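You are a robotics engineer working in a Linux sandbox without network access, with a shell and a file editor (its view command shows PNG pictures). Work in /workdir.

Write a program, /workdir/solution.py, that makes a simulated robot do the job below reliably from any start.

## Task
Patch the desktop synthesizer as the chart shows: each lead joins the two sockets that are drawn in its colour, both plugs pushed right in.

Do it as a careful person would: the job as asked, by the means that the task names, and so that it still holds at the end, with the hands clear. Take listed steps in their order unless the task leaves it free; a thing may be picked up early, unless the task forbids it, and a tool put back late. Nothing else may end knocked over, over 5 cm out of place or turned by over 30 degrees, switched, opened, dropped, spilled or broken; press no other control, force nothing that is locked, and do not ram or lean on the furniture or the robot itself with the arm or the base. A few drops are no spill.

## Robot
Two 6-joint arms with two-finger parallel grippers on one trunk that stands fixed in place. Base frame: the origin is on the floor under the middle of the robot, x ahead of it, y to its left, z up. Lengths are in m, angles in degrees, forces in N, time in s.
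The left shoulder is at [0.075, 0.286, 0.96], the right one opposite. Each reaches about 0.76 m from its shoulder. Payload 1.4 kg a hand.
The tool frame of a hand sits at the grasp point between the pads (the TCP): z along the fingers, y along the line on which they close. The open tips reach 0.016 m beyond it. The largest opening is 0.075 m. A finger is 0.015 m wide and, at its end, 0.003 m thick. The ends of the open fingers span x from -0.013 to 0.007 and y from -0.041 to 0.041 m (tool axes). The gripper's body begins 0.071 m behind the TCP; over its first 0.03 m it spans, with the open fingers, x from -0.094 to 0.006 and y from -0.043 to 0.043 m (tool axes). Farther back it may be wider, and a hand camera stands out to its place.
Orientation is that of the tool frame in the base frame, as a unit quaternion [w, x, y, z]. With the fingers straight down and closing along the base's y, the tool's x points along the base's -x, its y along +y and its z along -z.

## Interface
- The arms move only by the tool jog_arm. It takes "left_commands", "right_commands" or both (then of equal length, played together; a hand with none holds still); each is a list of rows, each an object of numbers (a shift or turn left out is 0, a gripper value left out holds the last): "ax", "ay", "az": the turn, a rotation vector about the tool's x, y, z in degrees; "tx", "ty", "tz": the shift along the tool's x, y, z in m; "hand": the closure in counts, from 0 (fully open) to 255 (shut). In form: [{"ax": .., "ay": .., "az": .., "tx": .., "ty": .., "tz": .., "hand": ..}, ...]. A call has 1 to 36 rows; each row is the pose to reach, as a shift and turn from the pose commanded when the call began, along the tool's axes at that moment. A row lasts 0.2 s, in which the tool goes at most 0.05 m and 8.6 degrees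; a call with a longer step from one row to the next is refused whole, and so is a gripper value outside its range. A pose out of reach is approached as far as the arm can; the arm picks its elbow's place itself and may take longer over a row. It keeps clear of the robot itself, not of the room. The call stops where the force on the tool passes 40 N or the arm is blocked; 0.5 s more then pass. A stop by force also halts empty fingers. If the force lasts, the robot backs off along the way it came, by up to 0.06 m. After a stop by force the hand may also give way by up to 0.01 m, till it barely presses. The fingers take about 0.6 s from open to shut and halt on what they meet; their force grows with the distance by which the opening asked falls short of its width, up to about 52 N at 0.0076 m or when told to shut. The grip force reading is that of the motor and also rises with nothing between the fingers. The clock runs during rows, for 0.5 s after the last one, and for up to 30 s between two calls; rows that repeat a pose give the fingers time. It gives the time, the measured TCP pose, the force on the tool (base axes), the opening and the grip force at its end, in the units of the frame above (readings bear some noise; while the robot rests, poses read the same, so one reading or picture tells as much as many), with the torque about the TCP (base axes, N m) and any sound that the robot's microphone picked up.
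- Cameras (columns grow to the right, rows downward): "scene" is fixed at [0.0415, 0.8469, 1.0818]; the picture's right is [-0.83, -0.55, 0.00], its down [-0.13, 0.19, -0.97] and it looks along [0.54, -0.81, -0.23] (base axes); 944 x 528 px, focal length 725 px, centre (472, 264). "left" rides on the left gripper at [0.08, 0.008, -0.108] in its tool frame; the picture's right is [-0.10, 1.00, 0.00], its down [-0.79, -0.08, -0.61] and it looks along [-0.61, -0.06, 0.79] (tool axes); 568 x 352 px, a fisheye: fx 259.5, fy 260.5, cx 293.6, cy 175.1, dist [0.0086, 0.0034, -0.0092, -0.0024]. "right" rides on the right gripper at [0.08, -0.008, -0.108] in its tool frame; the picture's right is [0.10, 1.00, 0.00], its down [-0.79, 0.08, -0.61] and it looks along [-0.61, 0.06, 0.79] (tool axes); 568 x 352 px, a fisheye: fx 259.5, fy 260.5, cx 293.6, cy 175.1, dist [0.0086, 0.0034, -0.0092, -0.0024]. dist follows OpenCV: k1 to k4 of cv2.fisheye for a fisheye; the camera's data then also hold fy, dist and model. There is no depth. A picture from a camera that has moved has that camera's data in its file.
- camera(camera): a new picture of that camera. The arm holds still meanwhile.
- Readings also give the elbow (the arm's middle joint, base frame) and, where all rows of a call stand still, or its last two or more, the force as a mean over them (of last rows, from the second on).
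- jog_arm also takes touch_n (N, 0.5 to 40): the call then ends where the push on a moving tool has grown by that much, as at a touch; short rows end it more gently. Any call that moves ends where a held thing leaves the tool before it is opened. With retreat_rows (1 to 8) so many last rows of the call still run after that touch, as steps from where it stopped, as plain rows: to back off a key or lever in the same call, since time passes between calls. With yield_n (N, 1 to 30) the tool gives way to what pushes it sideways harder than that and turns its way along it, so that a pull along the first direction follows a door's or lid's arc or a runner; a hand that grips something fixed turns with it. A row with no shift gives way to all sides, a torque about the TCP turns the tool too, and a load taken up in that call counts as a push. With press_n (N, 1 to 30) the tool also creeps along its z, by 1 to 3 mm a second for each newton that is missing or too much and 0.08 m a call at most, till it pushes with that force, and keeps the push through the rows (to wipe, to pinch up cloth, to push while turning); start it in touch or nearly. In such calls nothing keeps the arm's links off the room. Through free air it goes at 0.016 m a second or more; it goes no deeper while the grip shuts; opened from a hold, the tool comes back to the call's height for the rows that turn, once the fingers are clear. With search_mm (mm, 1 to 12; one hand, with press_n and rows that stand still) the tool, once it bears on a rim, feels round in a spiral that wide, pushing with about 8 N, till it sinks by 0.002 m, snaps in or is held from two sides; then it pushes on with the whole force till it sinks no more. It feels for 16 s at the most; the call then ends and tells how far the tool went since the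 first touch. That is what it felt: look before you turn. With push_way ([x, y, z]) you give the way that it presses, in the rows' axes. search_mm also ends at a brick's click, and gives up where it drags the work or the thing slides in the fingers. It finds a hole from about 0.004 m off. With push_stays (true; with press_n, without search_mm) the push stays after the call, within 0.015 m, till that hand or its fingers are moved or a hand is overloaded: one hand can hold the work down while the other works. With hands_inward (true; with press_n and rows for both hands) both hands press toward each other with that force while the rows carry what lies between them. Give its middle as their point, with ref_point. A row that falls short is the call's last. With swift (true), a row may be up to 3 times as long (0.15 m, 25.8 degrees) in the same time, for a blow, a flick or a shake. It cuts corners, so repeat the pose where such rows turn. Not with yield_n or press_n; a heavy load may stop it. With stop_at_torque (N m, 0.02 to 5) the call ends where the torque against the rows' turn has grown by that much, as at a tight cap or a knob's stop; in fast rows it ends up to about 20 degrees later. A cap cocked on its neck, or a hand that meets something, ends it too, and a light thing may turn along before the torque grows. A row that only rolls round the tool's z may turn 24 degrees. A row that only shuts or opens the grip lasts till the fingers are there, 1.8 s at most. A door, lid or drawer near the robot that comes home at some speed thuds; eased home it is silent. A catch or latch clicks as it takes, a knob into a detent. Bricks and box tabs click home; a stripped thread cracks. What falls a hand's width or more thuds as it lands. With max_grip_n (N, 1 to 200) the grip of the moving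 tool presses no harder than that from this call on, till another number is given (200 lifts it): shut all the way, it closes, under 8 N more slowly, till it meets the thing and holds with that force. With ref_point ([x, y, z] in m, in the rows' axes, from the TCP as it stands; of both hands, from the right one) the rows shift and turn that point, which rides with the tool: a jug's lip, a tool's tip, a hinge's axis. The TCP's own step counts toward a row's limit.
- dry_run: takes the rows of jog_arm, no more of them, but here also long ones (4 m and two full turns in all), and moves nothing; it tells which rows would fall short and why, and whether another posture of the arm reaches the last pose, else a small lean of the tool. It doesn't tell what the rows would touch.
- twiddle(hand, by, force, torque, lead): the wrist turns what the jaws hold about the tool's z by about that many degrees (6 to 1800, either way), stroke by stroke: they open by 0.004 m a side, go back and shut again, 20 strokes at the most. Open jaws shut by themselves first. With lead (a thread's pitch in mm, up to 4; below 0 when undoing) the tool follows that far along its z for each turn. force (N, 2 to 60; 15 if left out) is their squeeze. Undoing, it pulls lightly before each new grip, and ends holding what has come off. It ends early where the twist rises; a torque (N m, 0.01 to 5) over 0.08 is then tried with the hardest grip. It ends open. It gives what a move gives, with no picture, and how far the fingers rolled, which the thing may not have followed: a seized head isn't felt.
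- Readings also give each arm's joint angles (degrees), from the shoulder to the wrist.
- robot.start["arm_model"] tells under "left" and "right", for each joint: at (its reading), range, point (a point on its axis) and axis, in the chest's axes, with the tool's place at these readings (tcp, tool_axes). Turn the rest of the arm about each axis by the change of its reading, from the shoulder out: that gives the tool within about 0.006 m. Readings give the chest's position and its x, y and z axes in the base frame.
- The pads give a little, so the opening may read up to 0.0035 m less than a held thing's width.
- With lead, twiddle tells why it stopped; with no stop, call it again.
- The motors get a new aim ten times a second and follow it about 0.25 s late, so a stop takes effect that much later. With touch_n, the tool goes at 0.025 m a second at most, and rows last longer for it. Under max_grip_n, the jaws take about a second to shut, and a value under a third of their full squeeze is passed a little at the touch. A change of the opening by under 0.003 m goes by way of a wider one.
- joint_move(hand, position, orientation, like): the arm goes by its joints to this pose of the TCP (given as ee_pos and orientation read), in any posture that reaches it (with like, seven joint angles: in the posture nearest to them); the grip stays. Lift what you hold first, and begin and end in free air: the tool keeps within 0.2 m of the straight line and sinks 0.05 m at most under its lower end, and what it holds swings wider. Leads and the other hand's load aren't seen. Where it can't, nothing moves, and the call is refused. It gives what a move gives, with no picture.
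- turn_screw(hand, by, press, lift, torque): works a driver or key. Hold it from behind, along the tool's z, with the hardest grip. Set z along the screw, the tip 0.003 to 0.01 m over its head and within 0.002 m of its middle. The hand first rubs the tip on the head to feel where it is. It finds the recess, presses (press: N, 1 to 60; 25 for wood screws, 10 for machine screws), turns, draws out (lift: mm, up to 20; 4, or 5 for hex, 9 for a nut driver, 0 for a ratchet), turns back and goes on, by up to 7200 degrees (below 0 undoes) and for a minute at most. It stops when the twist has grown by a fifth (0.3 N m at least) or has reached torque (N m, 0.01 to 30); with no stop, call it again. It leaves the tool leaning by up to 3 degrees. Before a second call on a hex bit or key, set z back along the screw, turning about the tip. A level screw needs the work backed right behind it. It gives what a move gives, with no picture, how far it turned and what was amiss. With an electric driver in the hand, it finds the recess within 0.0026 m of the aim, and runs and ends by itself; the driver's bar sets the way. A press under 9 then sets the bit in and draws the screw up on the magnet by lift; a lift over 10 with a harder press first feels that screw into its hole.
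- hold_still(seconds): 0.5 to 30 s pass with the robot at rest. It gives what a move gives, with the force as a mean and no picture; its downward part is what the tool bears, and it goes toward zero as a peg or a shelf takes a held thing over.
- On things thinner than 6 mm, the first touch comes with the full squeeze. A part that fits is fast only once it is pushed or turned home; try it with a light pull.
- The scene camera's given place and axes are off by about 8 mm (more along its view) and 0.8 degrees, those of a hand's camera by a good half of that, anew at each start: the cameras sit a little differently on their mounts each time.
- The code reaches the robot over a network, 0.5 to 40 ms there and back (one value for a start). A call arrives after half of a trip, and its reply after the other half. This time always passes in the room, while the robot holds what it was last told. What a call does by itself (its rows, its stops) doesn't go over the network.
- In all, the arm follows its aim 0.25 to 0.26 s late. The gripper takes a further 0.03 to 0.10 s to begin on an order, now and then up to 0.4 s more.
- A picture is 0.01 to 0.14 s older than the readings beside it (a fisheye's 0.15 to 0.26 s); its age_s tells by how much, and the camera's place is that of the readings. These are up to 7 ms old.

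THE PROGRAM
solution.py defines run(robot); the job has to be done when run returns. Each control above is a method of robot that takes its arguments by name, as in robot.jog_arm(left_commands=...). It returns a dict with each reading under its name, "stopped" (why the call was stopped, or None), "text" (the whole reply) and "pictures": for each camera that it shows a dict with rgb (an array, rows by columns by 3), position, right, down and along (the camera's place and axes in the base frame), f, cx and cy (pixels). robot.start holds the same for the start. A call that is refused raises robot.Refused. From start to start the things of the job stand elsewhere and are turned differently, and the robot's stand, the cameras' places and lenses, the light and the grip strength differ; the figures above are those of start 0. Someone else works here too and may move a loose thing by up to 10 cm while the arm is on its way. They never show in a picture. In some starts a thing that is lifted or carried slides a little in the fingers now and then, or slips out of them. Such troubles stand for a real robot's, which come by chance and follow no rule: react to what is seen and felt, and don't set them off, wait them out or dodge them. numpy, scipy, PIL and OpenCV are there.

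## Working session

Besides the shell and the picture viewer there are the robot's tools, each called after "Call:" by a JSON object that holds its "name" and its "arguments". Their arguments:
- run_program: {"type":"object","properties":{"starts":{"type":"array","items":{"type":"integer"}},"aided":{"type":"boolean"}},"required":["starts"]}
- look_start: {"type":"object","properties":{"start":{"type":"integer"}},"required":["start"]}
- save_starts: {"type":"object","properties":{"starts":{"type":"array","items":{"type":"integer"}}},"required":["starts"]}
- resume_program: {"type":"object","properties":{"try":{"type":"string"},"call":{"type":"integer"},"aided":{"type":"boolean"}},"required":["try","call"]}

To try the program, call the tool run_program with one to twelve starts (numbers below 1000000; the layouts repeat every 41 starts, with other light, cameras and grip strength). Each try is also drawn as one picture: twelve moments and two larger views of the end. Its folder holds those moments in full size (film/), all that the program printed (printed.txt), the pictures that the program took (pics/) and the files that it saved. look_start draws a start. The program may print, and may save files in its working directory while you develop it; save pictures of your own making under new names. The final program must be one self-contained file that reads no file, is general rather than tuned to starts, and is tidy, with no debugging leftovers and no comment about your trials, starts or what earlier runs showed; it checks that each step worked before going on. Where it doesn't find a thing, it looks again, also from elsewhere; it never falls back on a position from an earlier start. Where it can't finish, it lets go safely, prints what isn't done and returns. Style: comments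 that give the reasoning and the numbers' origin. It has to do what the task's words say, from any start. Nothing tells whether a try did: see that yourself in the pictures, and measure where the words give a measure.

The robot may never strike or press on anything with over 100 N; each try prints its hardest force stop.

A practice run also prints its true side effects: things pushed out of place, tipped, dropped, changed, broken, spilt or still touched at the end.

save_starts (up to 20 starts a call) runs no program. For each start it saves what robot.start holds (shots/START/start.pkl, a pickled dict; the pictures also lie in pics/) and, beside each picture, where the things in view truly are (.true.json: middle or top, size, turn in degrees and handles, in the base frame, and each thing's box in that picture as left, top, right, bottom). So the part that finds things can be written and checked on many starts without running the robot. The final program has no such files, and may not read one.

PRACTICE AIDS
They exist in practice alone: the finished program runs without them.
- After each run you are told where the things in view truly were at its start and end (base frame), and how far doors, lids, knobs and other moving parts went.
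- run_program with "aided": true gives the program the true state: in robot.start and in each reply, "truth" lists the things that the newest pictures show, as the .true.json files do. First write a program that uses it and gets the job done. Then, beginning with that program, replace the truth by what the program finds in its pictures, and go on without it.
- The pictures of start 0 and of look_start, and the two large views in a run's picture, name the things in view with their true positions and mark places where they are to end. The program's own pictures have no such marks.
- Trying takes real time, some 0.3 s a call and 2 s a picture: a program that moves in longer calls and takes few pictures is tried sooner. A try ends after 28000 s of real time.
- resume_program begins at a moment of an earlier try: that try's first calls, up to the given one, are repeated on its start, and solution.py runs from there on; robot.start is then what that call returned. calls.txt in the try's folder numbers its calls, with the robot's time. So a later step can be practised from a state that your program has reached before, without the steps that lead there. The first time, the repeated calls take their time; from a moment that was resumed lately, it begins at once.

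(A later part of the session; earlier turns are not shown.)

View /workdir/tmp/all.png

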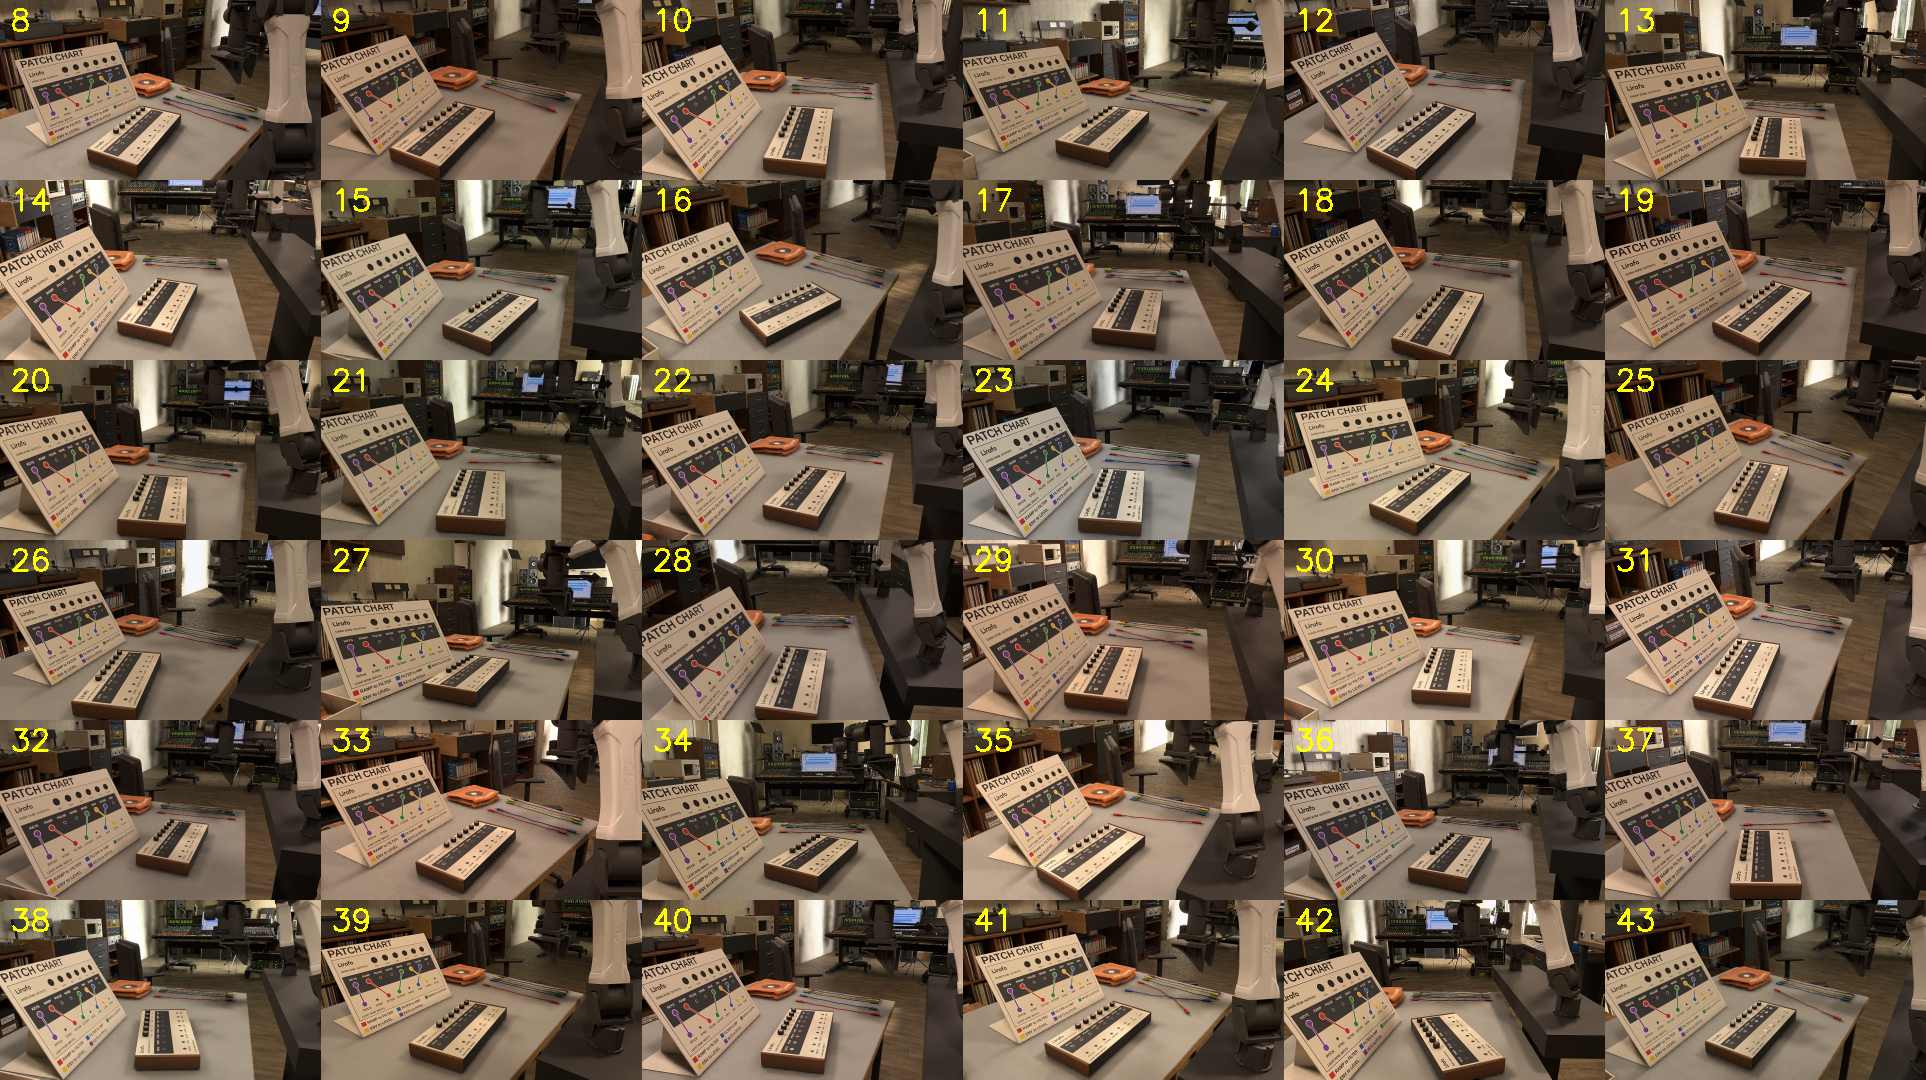

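```bash
cd /workdir; python3 -c "
import cv2,numpy as np,json,pickle
for i in range(26,44):
    T={}
    for c in ['scene','left','right']:
        for t in json.load(open(f'shots/{i}/pics/000_{c}.true.json'))['things']:
            T[(t['name'],tuple(t['centre']))]=t
    s=pickle.load(open(f'shots/{i}/start.pkl','rb'))
    sy=[t for t in T.values() if 'synth' in t['name']]
    o=f'{i:2d} '
    if sy: sy=sy[0]; o+=f'sy {sy[\"centre\"]} {sy[\"yaw\"]:.0f} '
    for col in ['red','blue','green','yellow','purple']:
        P=sorted([t['centre'] for t in T.values() if t['name']==col+' patch plug'])
        o+=col[0]+':'+' '.join(f'{p[0]*100:.0f},{p[1]*100:.0f}' for p in P)+' '
    print(o, set(t['name'] for t in T.values() if 'patch' not in t['name'] and 'synth' not in t['name']) or '')
for i in range(0,44,4):
    s=pickle.load(open(f'shots/{i}/start.pkl','rb'))
    print(i,s['left_ee_pos'],s['right_ee_pos'],s['pictures']['scene']['position'],s['pictures']['scene']['f'],s['pictures']['left']['f'],s['pictures']['left']['cx'],s['pictures']['left']['cy'],s['pictures']['right']['f'],s['pictures']['left']['rgb'].shape)
a=[cv2.resize(cv2.imread(f'shots/{i}/pics/000_{c}.png'),None,fx=1.6,fy=1.6,interpolation=cv2.INTER_CUBIC) for i in (0,4) for c in ('left','right')]
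cv2.imwrite('tmp/a.png',np.vstack([np.hstack(a[:2]),np.hstack(a[2:])]))
"
```

```text
26 r:31,-9 67,-8 b:32,-14 67,-14 g:32,-16 67,-16 y:32,-18 67,-18 p:32,-21 67,-21  
27 sy [0.538, 0.211, 0.767] -87 r:30,-18 66,-22 b:28,-26 64,-28 g:32,-31 67,-31 y:32,-34 67,-34 p:32,-36 67,-36  
28 sy [0.461, 0.303, 0.767] -96 r:26,-14 62,-13 b:24,-18 60,-18 g:27,-21 62,-21 y:27,-24 62,-24 p:23,-26 59,-27  
29 sy [0.547, 0.193, 0.767] -84 r:32,-13 66,-24 b:32,-18 67,-16 g:28,-29 64,-30 y:32,-34 67,-34 p:32,-36 67,-36  
30 r:35,-4 71,-3 b:37,-8 72,-8 g:37,-11 72,-11 y:37,-14 72,-14 p:37,-16 72,-16  
31 sy [0.543, 0.318, 0.767] -79 r:34,-16 69,-12 b:36,-10 71,-8 g:34,-21 70,-20 y:37,-24 72,-24 p:37,-26 72,-26  
32 sy [0.479, 0.289, 0.767] -93 r:30,-7 65,-5 b:30,-13 66,-13 g:32,-16 67,-16 y:32,-18 67,-18 p:32,-21 67,-21  
33 sy [0.513, 0.209, 0.767] -78 r:36,-14 72,-12 b:33,-17 69,-15 g:36,-25 71,-25 y:37,-28 72,-28 p:37,-31 72,-31  
34 sy [0.532, 0.292, 0.767] -114 r:35,-8 71,-4 b:34,-12 69,-13 g:37,-16 72,-16 y:37,-18 72,-18 p:37,-21 72,-21  
35 sy [0.474, 0.317, 0.767] -95 r:26,-10 60,0 b:27,-18 62,-18 g:27,-21 62,-21 y:27,-24 62,-24 p:27,-26 62,-26  
36 sy [0.435, 0.336, 0.767] -94 r:26,-10 62,-10 b:27,-14 62,-14 g:27,-16 62,-16 y:27,-18 62,-18 p:25,-21 61,-22  
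37 sy [0.517, 0.284, 0.767] -82 r:29,-10 63,-0 b:30,-17 66,-18 g:30,-21 66,-21 y:32,-24 67,-24 p:32,-26 67,-26  
38 sy [0.506, 0.267, 0.767] -72 r:32,-18 67,-15 b:32,-24 67,-24 g:32,-26 67,-26 y:32,-28 67,-28 p:32,-31 67,-31  
39 sy [0.461, 0.304, 0.767] -79 r:31,-11 66,-11 b:32,-18 67,-18 g:32,-21 67,-21 y:32,-24 67,-24 p:32,-26 67,-26  
40 sy [0.511, 0.2, 0.767] -74 r:34,-12 69,-12 b:36,-18 71,-20 g:37,-26 72,-26 y:37,-28 72,-28 p:37,-31 72,-31  
41 sy [0.49, 0.303, 0.767] -86 r:34,-1 66,-15 b:32,-15 66,-3 g:31,-20 67,-20 y:32,-24 67,-24 p:32,-26 67,-26  
42 sy [0.396, 0.298, 0.767] -68 r:22,-14 57,-14 b:22,-18 57,-18 g:22,-21 57,-21 y:22,-24 57,-24 p:22,-26 57,-26  
43 sy [0.558, 0.255, 0.767] -86 r:35,-1 69,-11 b:37,-18 72,-18 g:37,-21 72,-21 y:37,-24 72,-24 p:37,-26 72,-26  
0 [0.2657, 0.0666, 0.9749] [0.3059, -0.2488, 1.0287] [0.0415 0.8469 1.0818] 725.3 259.5 293.6 175.1 259.5 (352, 568, 3)
4 [0.2634, 0.068, 0.9746] [0.309, -0.2441, 0.9949] [0.3135 0.9369 1.0562] 725.3 259.5 293.6 175.1 259.5 (352, 568, 3)
8 [0.2732, 0.0185, 0.9752] [0.3221, -0.2254, 0.9741] [1.1000e-03 7.3750e-01 1.2137e+00] 725.3 259.5 293.6 175.1 259.5 (352, 568, 3)
12 [0.312, 0.114, 0.9752] [0.2962, -0.1521, 0.9748] [0.1816 1.0256 1.1999] 725.3 259.5 293.6 175.1 259.5 (352, 568, 3)
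16 [0.2652, 0.0618, 0.9985] [0.3241, -0.2239, 0.9744] [0.0868 0.9112 1.2883] 725.3 259.5 293.6 175.1 259.5 (352, 568, 3)
20 [0.2692, 0.0373, 0.9757] [0.3593, -0.2603, 0.9744] [0.2012 0.9573 1.1009] 725.3 259.5 293.6 175.1 259.5 (352, 568, 3)
24 [0.2654, 0.061, 0.9744] [0.2846, -0.1733, 1.0195] [0.02   0.8141 1.1867] 725.3 259.5 293.6 175.1 259.5 (352, 568, 3)
28 [0.271, 0.0416, 0.9751] [0.3035, -0.2504, 0.9741] [0.4008 0.9358 1.257 ] 694.2 259.5 293.6 175.1 259.5 (352, 568, 3)
32 [0.3156, 0.0975, 0.9743] [0.3221, -0.2281, 0.9744] [0.2855 1.0821 1.1712] 725.3 259.5 293.6 175.1 259.5 (352, 568, 3)
36 [0.2699, 0.0484, 0.9748] [0.2951, -0.1565, 0.9746] [0.2362 1.0644 1.0932] 725.3 259.5 293.6 175.1 259.5 (352, 568, 3)
40 [0.273, 0.0164, 0.9757] [0.326, -0.3109, 0.9741] [0.1947 0.8533 1.1411] 725.3 259.5 293.6 175.1 259.5 (352, 568, 3)
```

View /workdir/tmp/a.png

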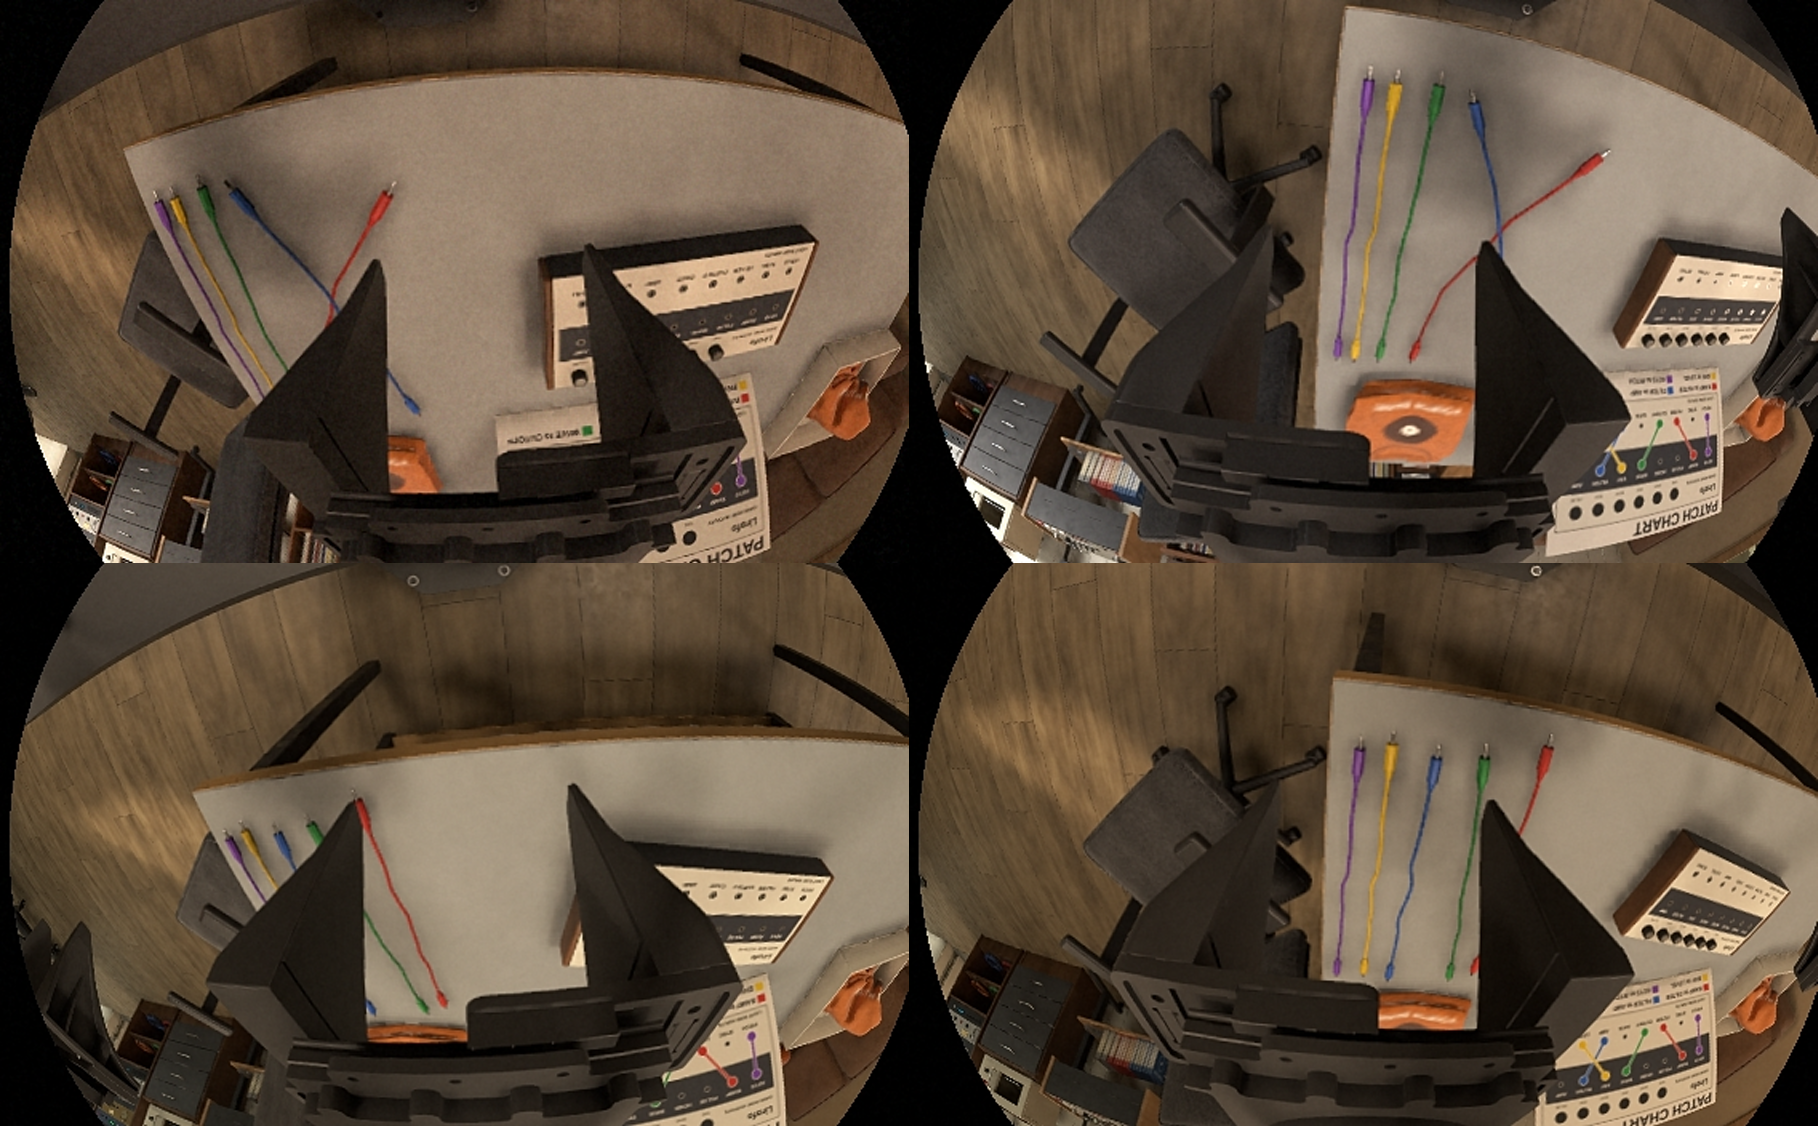

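```bash
cd /workdir; cat > solution.py <<'EOF'
import numpy as np, time, pickle
from scipy.spatial.transform import Rotation as Rot
def qR(q): return Rot.from_quat([q[1],q[2],q[3],q[0]]).as_matrix()
def rv(v): return Rot.from_rotvec(np.radians(v)).as_matrix()
DOWN=np.diag([-1.,1,-1])
LOG=[]
def run(robot):
    S={'r':robot.start}
    def call(fn,**k):
        t=time.time(); r=getattr(robot,fn)(**k); S['r']={**S['r'],**r}
        print(fn,'dt %.2f'%(time.time()-t),'t',r.get('t'),r['stopped'],list(r.get('pictures',{}).keys()))
        return r
    def move(h,p,R,hand=None):
        p0=np.array(S['r'][h+'_ee_pos']);R0=qR(S['r'][h+'_orientation'])
        d=R0.T@(np.array(p)-p0); w=np.degrees(Rot.from_matrix(R0.T@R).as_rotvec())
        n=int(max(1,np.ceil(np.linalg.norm(d)/.04),np.ceil(np.linalg.norm(w)/7)))
        rows=[]
        for i in list(range(1,n+1))+[n,n]:
            a=i/n; row=dict(zip(['tx','ty','tz','ax','ay','az'],[*map(float,d*a),*map(float,w*a)]))
            if hand is not None: row['hand']=hand
            rows.append(row)
        r=call('jog_arm',**{h+'_commands':rows})
        print('   want',np.round(p,4),'got',r[h+'_ee_pos'],'ang err',np.round(np.degrees(Rot.from_matrix(qR(r[h+'_orientation'])@R.T).as_rotvec()),2),r[h+'_joint angles'],r[h+'_force'])
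        return r
    def pic(c):
        r=call('camera',camera=c); LOG.append({**S['r'],'pictures':{k:dict(v) for k,v in r['pictures'].items()}}); return r
    print([k for k in robot.start])
    print(robot.start['truth'])
    r=move('left',[.40,.30,.95],rv([0,20,0])@DOWN); print(r['text']); print(r.keys())
    r=pic('left'); print(r['text']); print(r.keys())
    move('left',[.42,.30,.86],rv([0,30,0])@DOWN); pic('left'); pic('scene')
    move('left',[.42,.38,.81],rv([0,30,0])@DOWN); pic('left')
    move('left',[.42,.22,.81],rv([0,30,0])@DOWN); pic('left')
    move('left',[.50,.30,.83],rv([0,0,0])@DOWN); pic('left'); pic('scene')
    move('left',[.40,.20,.90],rv([0,0,0])@DOWN,hand=255); pic('left')
    move('right',[.33,-.22,.80],rv([0,30,0])@DOWN); pic('right')
    move('right',[.32,-.22,.77],rv([0,0,0])@DOWN); pic('right')
    move('right',[.35,-.15,.9],rv([0,0,0])@DOWN)
    move('right',[.40,.0,.90],rv([0,0,90])@rv([0,-45,0])@DOWN); pic('right'); pic('scene')
    move('left',[.40,.20,.90],rv([0,0,90])@DOWN,hand=0); pic('right'); pic('scene')
    pickle.dump(LOG,open('log.pkl','wb'))
EOF
```

```text
(no output)
```

Call:
{"name": "run_program", "arguments": {"starts": [0], "aided": true}}

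```text
start 0: the program ran to its end; ended at 22 s after 25 calls; force stops 0; side effects: none; picture: runs/004_start0/film.png
truly, at the start (base frame, m): red patch lead middle [0.496, -0.104, 0.743]; red patch plug middle [0.345, -0.013, 0.745], turned -125.0 degrees; red patch plug middle [0.665, -0.151, 0.745], turned 89.0 degrees; blue patch lead middle [0.485, -0.085, 0.745]; blue patch plug middle [0.321, -0.154, 0.745], turned 115.0 degrees; blue patch plug middle [0.655, -0.034, 0.745], turned 106.0 degrees; green patch lead middle [0.49, -0.198, 0.743]; green patch plug middle [0.312, -0.195, 0.745], turned -86.0 degrees; green patch plug middle [0.668, -0.2, 0.745], turned 92.0 degrees; yellow patch lead middle [0.495, -0.235, 0.743]; yellow patch plug middle [0.317, -0.235, 0.745], turned -84.0 degrees; yellow patch plug middle [0.673, -0.235, 0.745], turned 95.0 degrees; purple patch lead middle [0.495, -0.26, 0.743]; purple patch plug middle [0.317, -0.26, 0.745], turned -84.0 degrees; purple patch plug middle [0.673, -0.26, 0.745], turned 95.0 degrees; desktop synthesizer middle [0.49, 0.303, 0.767], turned -86.0 degrees
truly, at the end (base frame, m): red patch lead middle [0.496, -0.104, 0.743]; red patch plug middle [0.345, -0.013, 0.745], turned -125.0 degrees; red patch plug middle [0.665, -0.151, 0.745], turned 89.0 degrees; blue patch lead middle [0.485, -0.085, 0.745]; blue patch plug middle [0.321, -0.154, 0.745], turned 115.0 degrees; blue patch plug middle [0.655, -0.034, 0.745], turned 106.0 degrees; green patch lead middle [0.49, -0.198, 0.743]; green patch plug middle [0.312, -0.195, 0.745], turned -86.0 degrees; green patch plug middle [0.668, -0.2, 0.745], turned 92.0 degrees; yellow patch lead middle [0.495, -0.235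, 0.743]; yellow patch plug middle [0.317, -0.235, 0.745], turned -84.0 degrees; yellow patch plug middle [0.673, -0.235, 0.745], turned 95.0 degrees; purple patch lead middle [0.495, -0.26, 0.743]; purple patch plug middle [0.317, -0.26, 0.745], turned -87.0 degrees; purple patch plug middle [0.673, -0.26, 0.745], turned 95.0 degrees; desktop synthesizer middle [0.49, 0.303, 0.767], turned -86.0 degrees
ht_moment', 'right_opening', 'right_finger_force', 'right_joint angles', 'right_elbow', "left joints allow a turn about the tool's z of", 'chest position', 'chest axes', 'truth', 'pictures'])
camera dt 1.10 t None None ['left']
taken
dict_keys(['stopped', 'text', 'taken', 'truth', 'pictures'])
jog_arm dt 0.41 t 2.4 None []
   want [0.42 0.3  0.86] got [0.3653, 0.2401, 0.9405] ang err [  0.06 -14.13   0.22] [8.6, 33.5, 0.0, 74.8, 87.3, 87.6, 8.5] [-3.7, -0.5, -0.5]
camera dt 0.84 t None None ['left']
camera dt 0.78 t None None ['scene']
jog_arm dt 0.59 t 3.7 None []
   want [0.42 0.38 0.81] got [0.3997, 0.3266, 0.8608] ang err [-0.14 -6.46 -0.08] [-3.4, 53.0, 0.0, 63.5, 87.0, 91.2, -3.2] [-4.7, -0.6, 0.0]
camera dt 0.69 t None None ['left']
jog_arm dt 0.40 t 4.6 None []
   want [0.42 0.22 0.81] got [0.4027, 0.3009, 0.8479] ang err [ 0.11 -5.04 -0.03] [-0.1, 56.1, 0.0, 61.4, 87.5, 90.1, -0.1] [-8.0, 0.0, 1.4]
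camera dt 0.65 t None None ['left']
jog_arm dt 0.80 t 6.3 None []
   want [0.5  0.3  0.83] got [0.495, 0.3001, 0.8178] ang err [ 0.    1.83 -0.23] [0.0, 56.2, 0.0, 59.0, 66.6, 90.0, -0.2] [2.0, 0.9, -0.5]
camera dt 0.79 t None None ['left']
camera dt 0.69 t None None ['scene']
jog_arm dt 0.92 t 8.3 None []
   want [0.4 0.2 0.9] got [0.4043, 0.1999, 0.9011] ang err [-0.46 -1.15  0.  ] [14.4, 29.1, 0.0, 85.7, 64.0, 89.8, 14.4] [4.7, -0.7, 0.6]
camera dt 0.84 t None None ['left']
jog_arm dt 0.88 t 10.4 None []
   want [ 0.33 -0.22  0.8 ] got [0.3271, -0.2232, 0.8028] ang err [-0.36  0.02 -0.02] [11.3, 50.1, 0.0, 87.4, 72.0, 84.6, 10.0] [-4.0, -0.2, 1.0]
camera dt 0.74 t None None ['right']
jog_arm dt 0.91 t 12.3 None []
   want [ 0.32 -0.22  0.77] got [0.3232, -0.2165, 0.7667] ang err [ 0.69  0.57 -0.11] [14.8, 29.0, 0.0, 121.8, 29.6, 89.2, 14.8] [3.7, 0.4, -0.9]
camera dt 0.98 t None None ['right']
jog_arm dt 0.79 t 14.1 None []
   want [ 0.35 -0.15  0.9 ] got [0.3476, -0.1511, 0.8966] ang err [-0.34  0.46  0.11] [24.2, 22.8, 0.0, 96.3, 61.4, 90.1, 24.1] [-2.1, -2.0, -2.0]
jog_arm dt 1.59 t 18.0 None []
   want [0.4 0.  0.9] got [0.3968, -0.0026, 0.9044] ang err [-0.46 -0.74 -0.75] [32.4, 22.9, 0.0, 100.4, 28.1, 54.4, -47.8] [-3.3, -0.8, -0.5]
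camera dt 1.29 t None None ['right']
camera dt 0.67 t None None ['scene']
jog_arm dt 1.43 t 21.5 None []
   want [0.4 0.2 0.9] got [0.3987, 0.1999, 0.9007] ang err [ 0.24  0.41 -0.32] [9.6, 18.3, 0.0, 101.4, 60.8, 90.3, 99.3] [0.8, -0.5, 0.0]
camera dt 0.69 t None None ['right']
camera dt 0.62 t None None ['scene']
```

```bash
cd /workdir; ls runs/004_start0 runs/004_start0/pics; cat runs/004_start0/calls.txt | cut -c1-200 | head -8; sed -n 3,30p runs/004_start0/printed.txt | cut -c1-600
python3 -c "
import cv2,numpy as np,glob
f=sorted(glob.glob('runs/004_start0/pics/*left.png')+glob.glob('runs/004_start0/pics/*right.png'))
print(f)
a=[cv2.imread(x) for x in f][-12:]
while len(a)<12:a.append(a[0]*0)
cv2.imwrite('tmp/a.png',np.vstack([np.hstack(a[r*3:r*3+3]) for r in range(4)]))
"
```

```text
runs/004_start0:
calls.txt
film
film.png
log.pkl
pics
printed.txt
solution.py

runs/004_start0/pics:
000_left.json
000_left.png
000_right.json
000_right.png
000_scene.json
000_scene.png
002_left.json
002_left.png
004_left.json
004_left.png
005_scene.json
005_scene.png
007_left.json
007_left.png
009_left.json
009_left.png
011_left.json
011_left.png
012_scene.json
012_scene.png
014_left.json
014_left.png
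016_right.json
016_right.png
019_right.json
019_right.png
023_right.json
023_right.png
024_scene.json
024_scene.png
026_right.json
026_right.png
027_scene.json
027_scene.png
1 1.7 s jog_arm
2 1.7 s camera
3 2.4 s jog_arm
4 2.4 s camera
5 2.4 s camera
6 3.7 s jog_arm
7 3.8 s camera
8 4.6 s jog_arm
jog_arm dt 0.85 t 1.7 None []
   want [0.4  0.3  0.95] got [0.3576, 0.2277, 0.9591] ang err [-0.09 -7.14  0.13] [10.8, 29.1, 0.0, 76.3, 87.3, 87.5, 10.6] [-7.1, 0.9, -2.1]
t: 1.7
left_ee_pos: [0.3576, 0.2277, 0.9591]
left_orientation: [-0.112, -0.001, 0.994, -0.001]
left_force: [-7.1, 0.9, -2.1]
left_moment: [0.05, -0.08, 0.01]
left_opening: 0.075
left_finger_force: 0.1
left_joint angles: [10.8, 29.1, 0.0, 76.3, 87.3, 87.5, 10.6]
left_elbow: [0.206, 0.272, 1.191]
left hand out of reach, approached as far as the arm can: row 5 (row 5: joint 4 at its end (1 is at the shoulder); short by 0.005 m and 1.0 degrees)
right_ee_pos: [0.3061, -0.2488, 1.0287]
right_orientation: [0.001, -0.001, 1.0, 0.003]
right_force: [0.3, -0.8, -0.2]
right_moment: [-0.01, 0.0, -0.02]
right_opening: 0.075
right_finger_force: 0.1
right_joint angles: [9.9, 5.6, 0.0, 87.7, 86.6, 89.7, 9.8]
right_elbow: [0.1049, -0.292, 1.223]
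left joints allow a turn about the tool's z of: [130.0, -110.0]
chest position: [-0.0001, -0.0, 0.96]
chest axes: [[1.0, 0.0, 0.0], [0.0, 1.0, 0.0], [0.0, 0.0, 1.0]]
dict_keys(['stopped', 'text', 't', 'left_ee_pos', 'left_orientation', 'left_force', 'left_moment', 'left_opening', 'left_finger_force', 'left_joint angles', 'left_elbow', 'left hand out of reach, approached as far as the arm can', 'right_ee_pos', 'right_orientation', 'right_force', 'right_moment', 'right_opening', 'right_finger_force', 'right_joint angles', 'right_elbow', "left joints allow a turn about the tool's z of", 'chest position', 'chest axes', 'truth', 'pictures'])
camera dt 1.10 t None None ['left']
taken
dict_keys(['stopped', 'text', 'taken', 'truth', 'pictures'])
jog_arm dt 0.41 t 2.4 None []
['runs/004_start0/pics/000_left.png', 'runs/004_start0/pics/000_right.png', 'runs/004_start0/pics/002_left.png', 'runs/004_start0/pics/004_left.png', 'runs/004_start0/pics/007_left.png', 'runs/004_start0/pics/009_left.png', 'runs/004_start0/pics/011_left.png', 'runs/004_start0/pics/014_left.png', 'runs/004_start0/pics/016_right.png', 'runs/004_start0/pics/019_right.png', 'runs/004_start0/pics/023_right.png', 'runs/004_start0/pics/026_right.png']
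```

View /workdir/tmp/a.png

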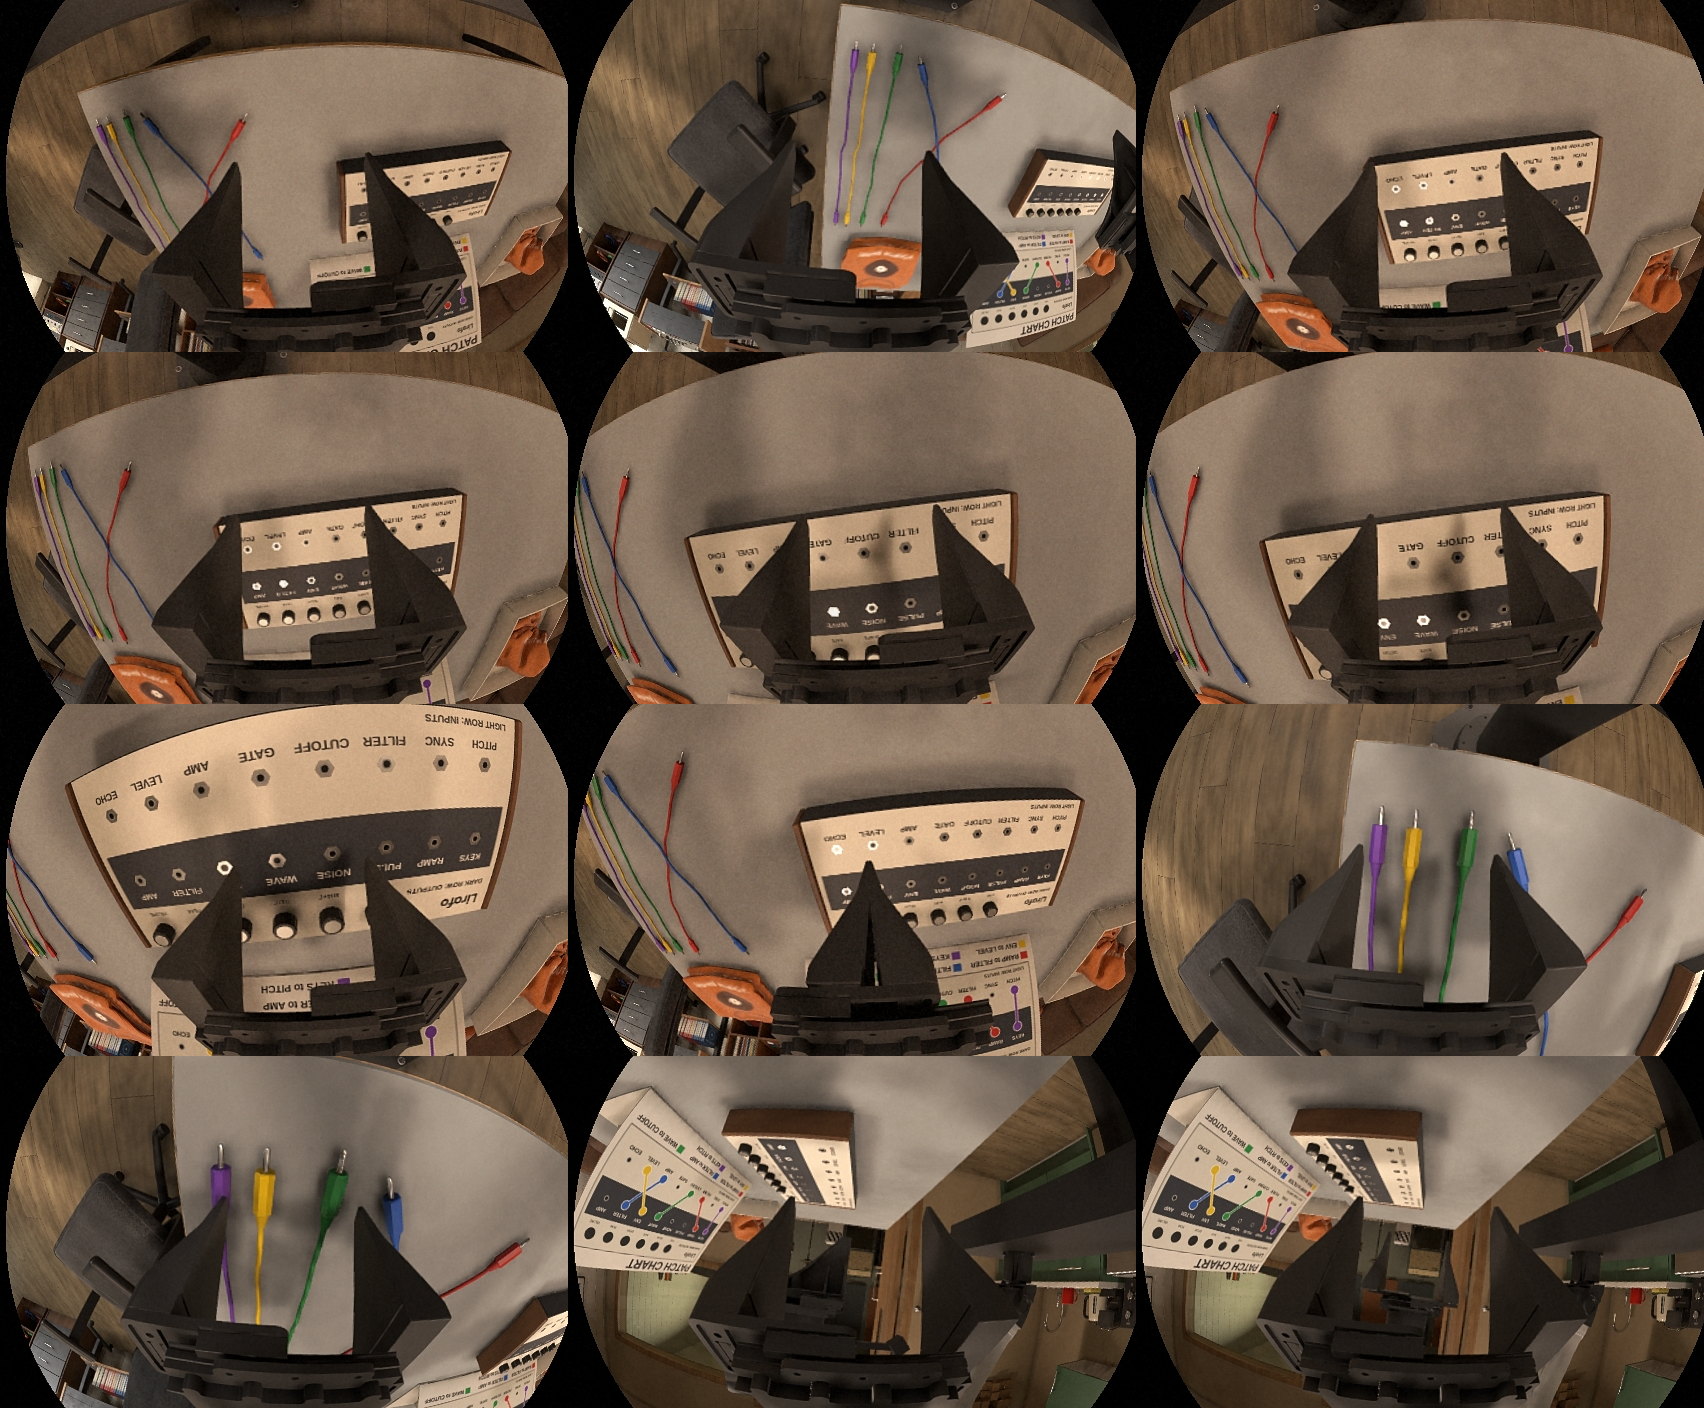

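```bash
cd /workdir; python3 -c "
import cv2,numpy as np,glob
d='runs/004_start0/pics/'
a=cv2.resize(cv2.imread(d+'019_right.png')[60:220,170:400],None,fx=4,fy=4,interpolation=cv2.INTER_CUBIC)
b=cv2.resize(cv2.imread(d+'011_left.png')[30:190,170:400],None,fx=4,fy=4,interpolation=cv2.INTER_CUBIC)
g=lambda x:(255*(x/255.)**.6).astype(np.uint8)
c=g(cv2.imread(d+'012_scene.png'))[:,:920];e=g(cv2.imread(d+'027_scene.png'))[:,:920]
cv2.imwrite('tmp/a.png',np.vstack([np.hstack([a,b]),np.hstack([c,e])]))
"
```

```text
(no output)
```

View /workdir/tmp/a.png

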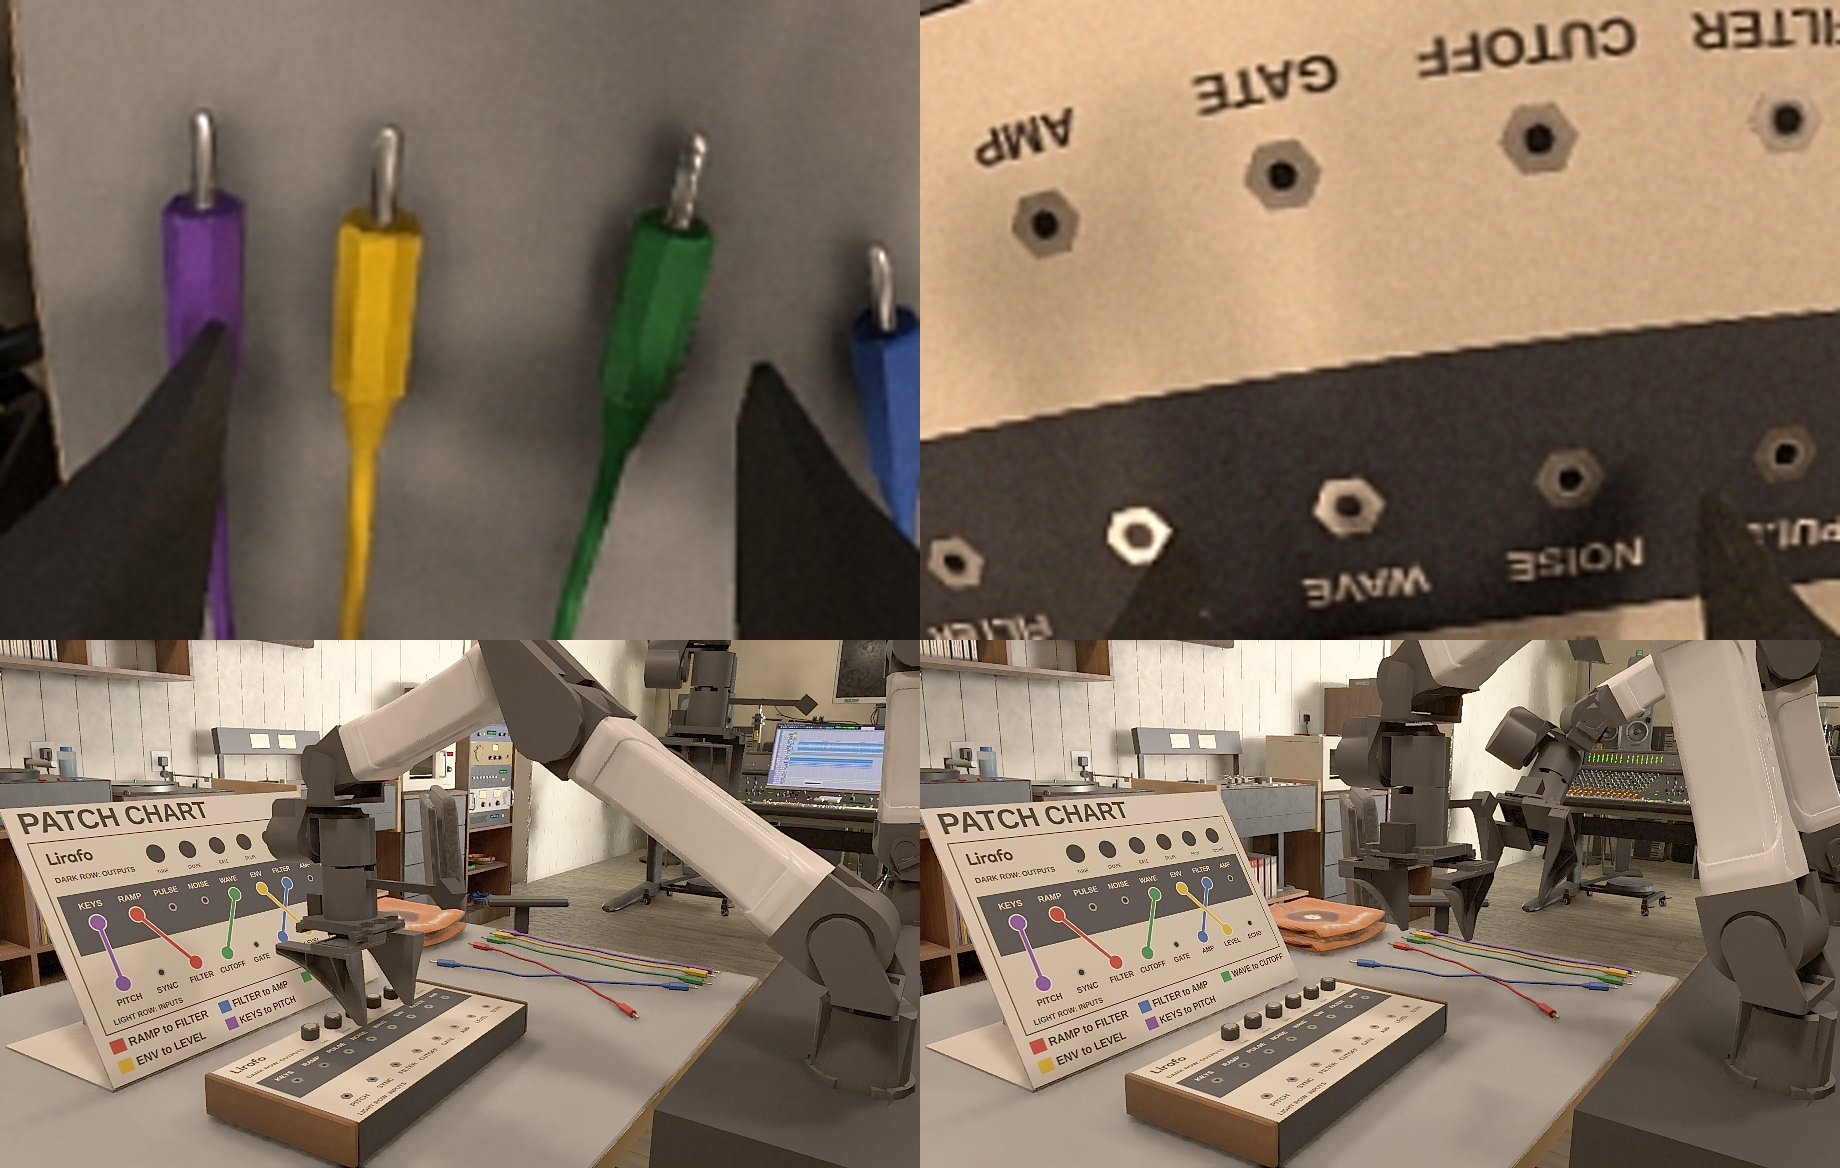

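```bash
cd /workdir; mkdir -p dev; cat > dev/u.py <<'EOF'
import numpy as np, cv2, json, pickle, glob, os
from scipy.spatial.transform import Rotation as Rot
from scipy.optimize import least_squares
def loadpic(path):
    d=json.load(open(path[:-4]+'.json')); d['rgb']=cv2.imread(path)[:,:,::-1].copy(); return d
def camR(p):
    R=np.array([p['right'],p['down'],p['along']],float).T
    u,_,v=np.linalg.svd(R); return u@v
def proj(p,X):
    X=np.asarray(X,float)
    if p.get('model')=='fisheye':
        r=np.hypot(X[...,0],X[...,1])+1e-12; th=np.arctan2(r,X[...,2]); k=p['dist']; t2=th*th
        s=th*(1+t2*(k[0]+t2*(k[1]+t2*(k[2]+t2*k[3]))))/r
        return np.stack([p['cx']+p['f']*s*X[...,0],p['cy']+p['fy']*s*X[...,1]],-1)
    return np.stack([p['cx']+p['f']*X[...,0]/X[...,2],p['cy']+p['f']*X[...,1]/X[...,2]],-1)
def zoom(im,x0,y0,x1,y1,k,grid=10):
    z=cv2.resize(im[y0:y1,x0:x1],None,fx=k,fy=k,interpolation=cv2.INTER_CUBIC)
    return z
def sheet(ims,n,out):
    h=max(i.shape[0] for i in ims);w=max(i.shape[1] for i in ims)
    ims=[cv2.copyMakeBorder(i if i.ndim==3 else np.dstack([i]*3),0,h-i.shape[0],0,w-i.shape[1],cv2.BORDER_CONSTANT) for i in ims]
    while len(ims)%n: ims.append(ims[0]*0)
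    cv2.imwrite(out,np.vstack([np.hstack(ims[r:r+n]) for r in range(0,len(ims),n)]))
EOF
cat > dev/panel1.py <<'EOF'
from u import *
p=loadpic('../runs/004_start0/pics/011_left.png')
g=cv2.cvtColor(p['rgb'],cv2.COLOR_RGB2GRAY).astype(float)
front=[(484,61),(440,59),(386,60),(324,64),(260,73),(201,86),(151,99),(111,112)]
back=[(474,134),(434,138),(386,143),(332,149),(277,157),(224,164),(178,171),(140,177)]
def refine(u,v):
    for _ in range(4):
        ys,xs=np.mgrid[-4:5,-4:5]; P=cv2.getRectSubPix(g.astype(np.float32),(9,9),(u,v)); m=(xs**2+ys**2<=14)
        w=np.clip(np.percentile(P[m],70)-P,0,None)*m; u+=(w*xs).sum()/w.sum(); v+=(w*ys).sum()/w.sum()
    return u,v
uv=np.array([refine(*map(float,q)) for q in front+back]); print(uv.round(1))
def model(b,a=.036): return np.array([[(i-3.5)*a,y,0] for y in (0,b) for i in range(8)])
R0=camR(p); 
Rs=Rot.from_euler('z',-86,degrees=True).as_matrix()
def f(x):
    R=Rot.from_rotvec(x[:3]).as_matrix()@R0
    X=(model(x[6])@Rs.T+[.44,.3,.778]-x[3:6])@R
    return (proj(p,X)-uv).ravel()
r=least_squares(f,[0,0,0,*p['position'],.06]); print(np.degrees(r.x[:3]),r.x[3:6]-p['position'],r.x[6],r.fun.reshape(-1,2).round(1))
x=r.x;R=Rot.from_rotvec(x[:3]).as_matrix()@R0
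yy,xx=np.mgrid[.15:-.06:-.00025,-.2:.2:.00025]
X=(np.stack([xx,yy,0*xx],-1)@Rs.T+[.44,.3,.778]-x[3:6])@R
m=proj(p,X).astype(np.float32)
im=cv2.remap(p['rgb'][:,:,::-1],m[...,0],m[...,1],cv2.INTER_CUBIC)
cv2.imwrite('../tmp/a.png',im)
EOF
cd dev; python3 panel1.py
```

```text
[[484.5  60.5]
 [440.5  58.7]
 [386.3  59.6]
 [324.2  64.4]
 [260.   73.4]
 [200.8  85.7]
 [150.8  99. ]
 [111.1 111.6]
 [474.7 134.3]
 [434.1 138.1]
 [385.9 143.1]
 [332.1 149.3]
 [276.8 156.4]
 [224.1 163.5]
 [178.2 170.4]
 [139.7 176.4]]
[0.5444027  1.55578023 1.52761611] [-0.0065651  -0.00598941 -0.00393647] 0.05437355905720722 [[-0.   0. ]
 [-0.   0. ]
 [-0.  -0. ]
 [ 0.  -0. ]
 [ 0.   0.1]
 [-0.  -0.1]
 [ 0.  -0. ]
 [-0.   0.1]
 [ 0.   0. ]
 [ 0.   0. ]
 [ 0.   0. ]
 [ 0.1 -0. ]
 [-0.2 -0.1]
 [ 0.1  0. ]
 [-0.1 -0. ]
 [ 0.1 -0. ]]
```

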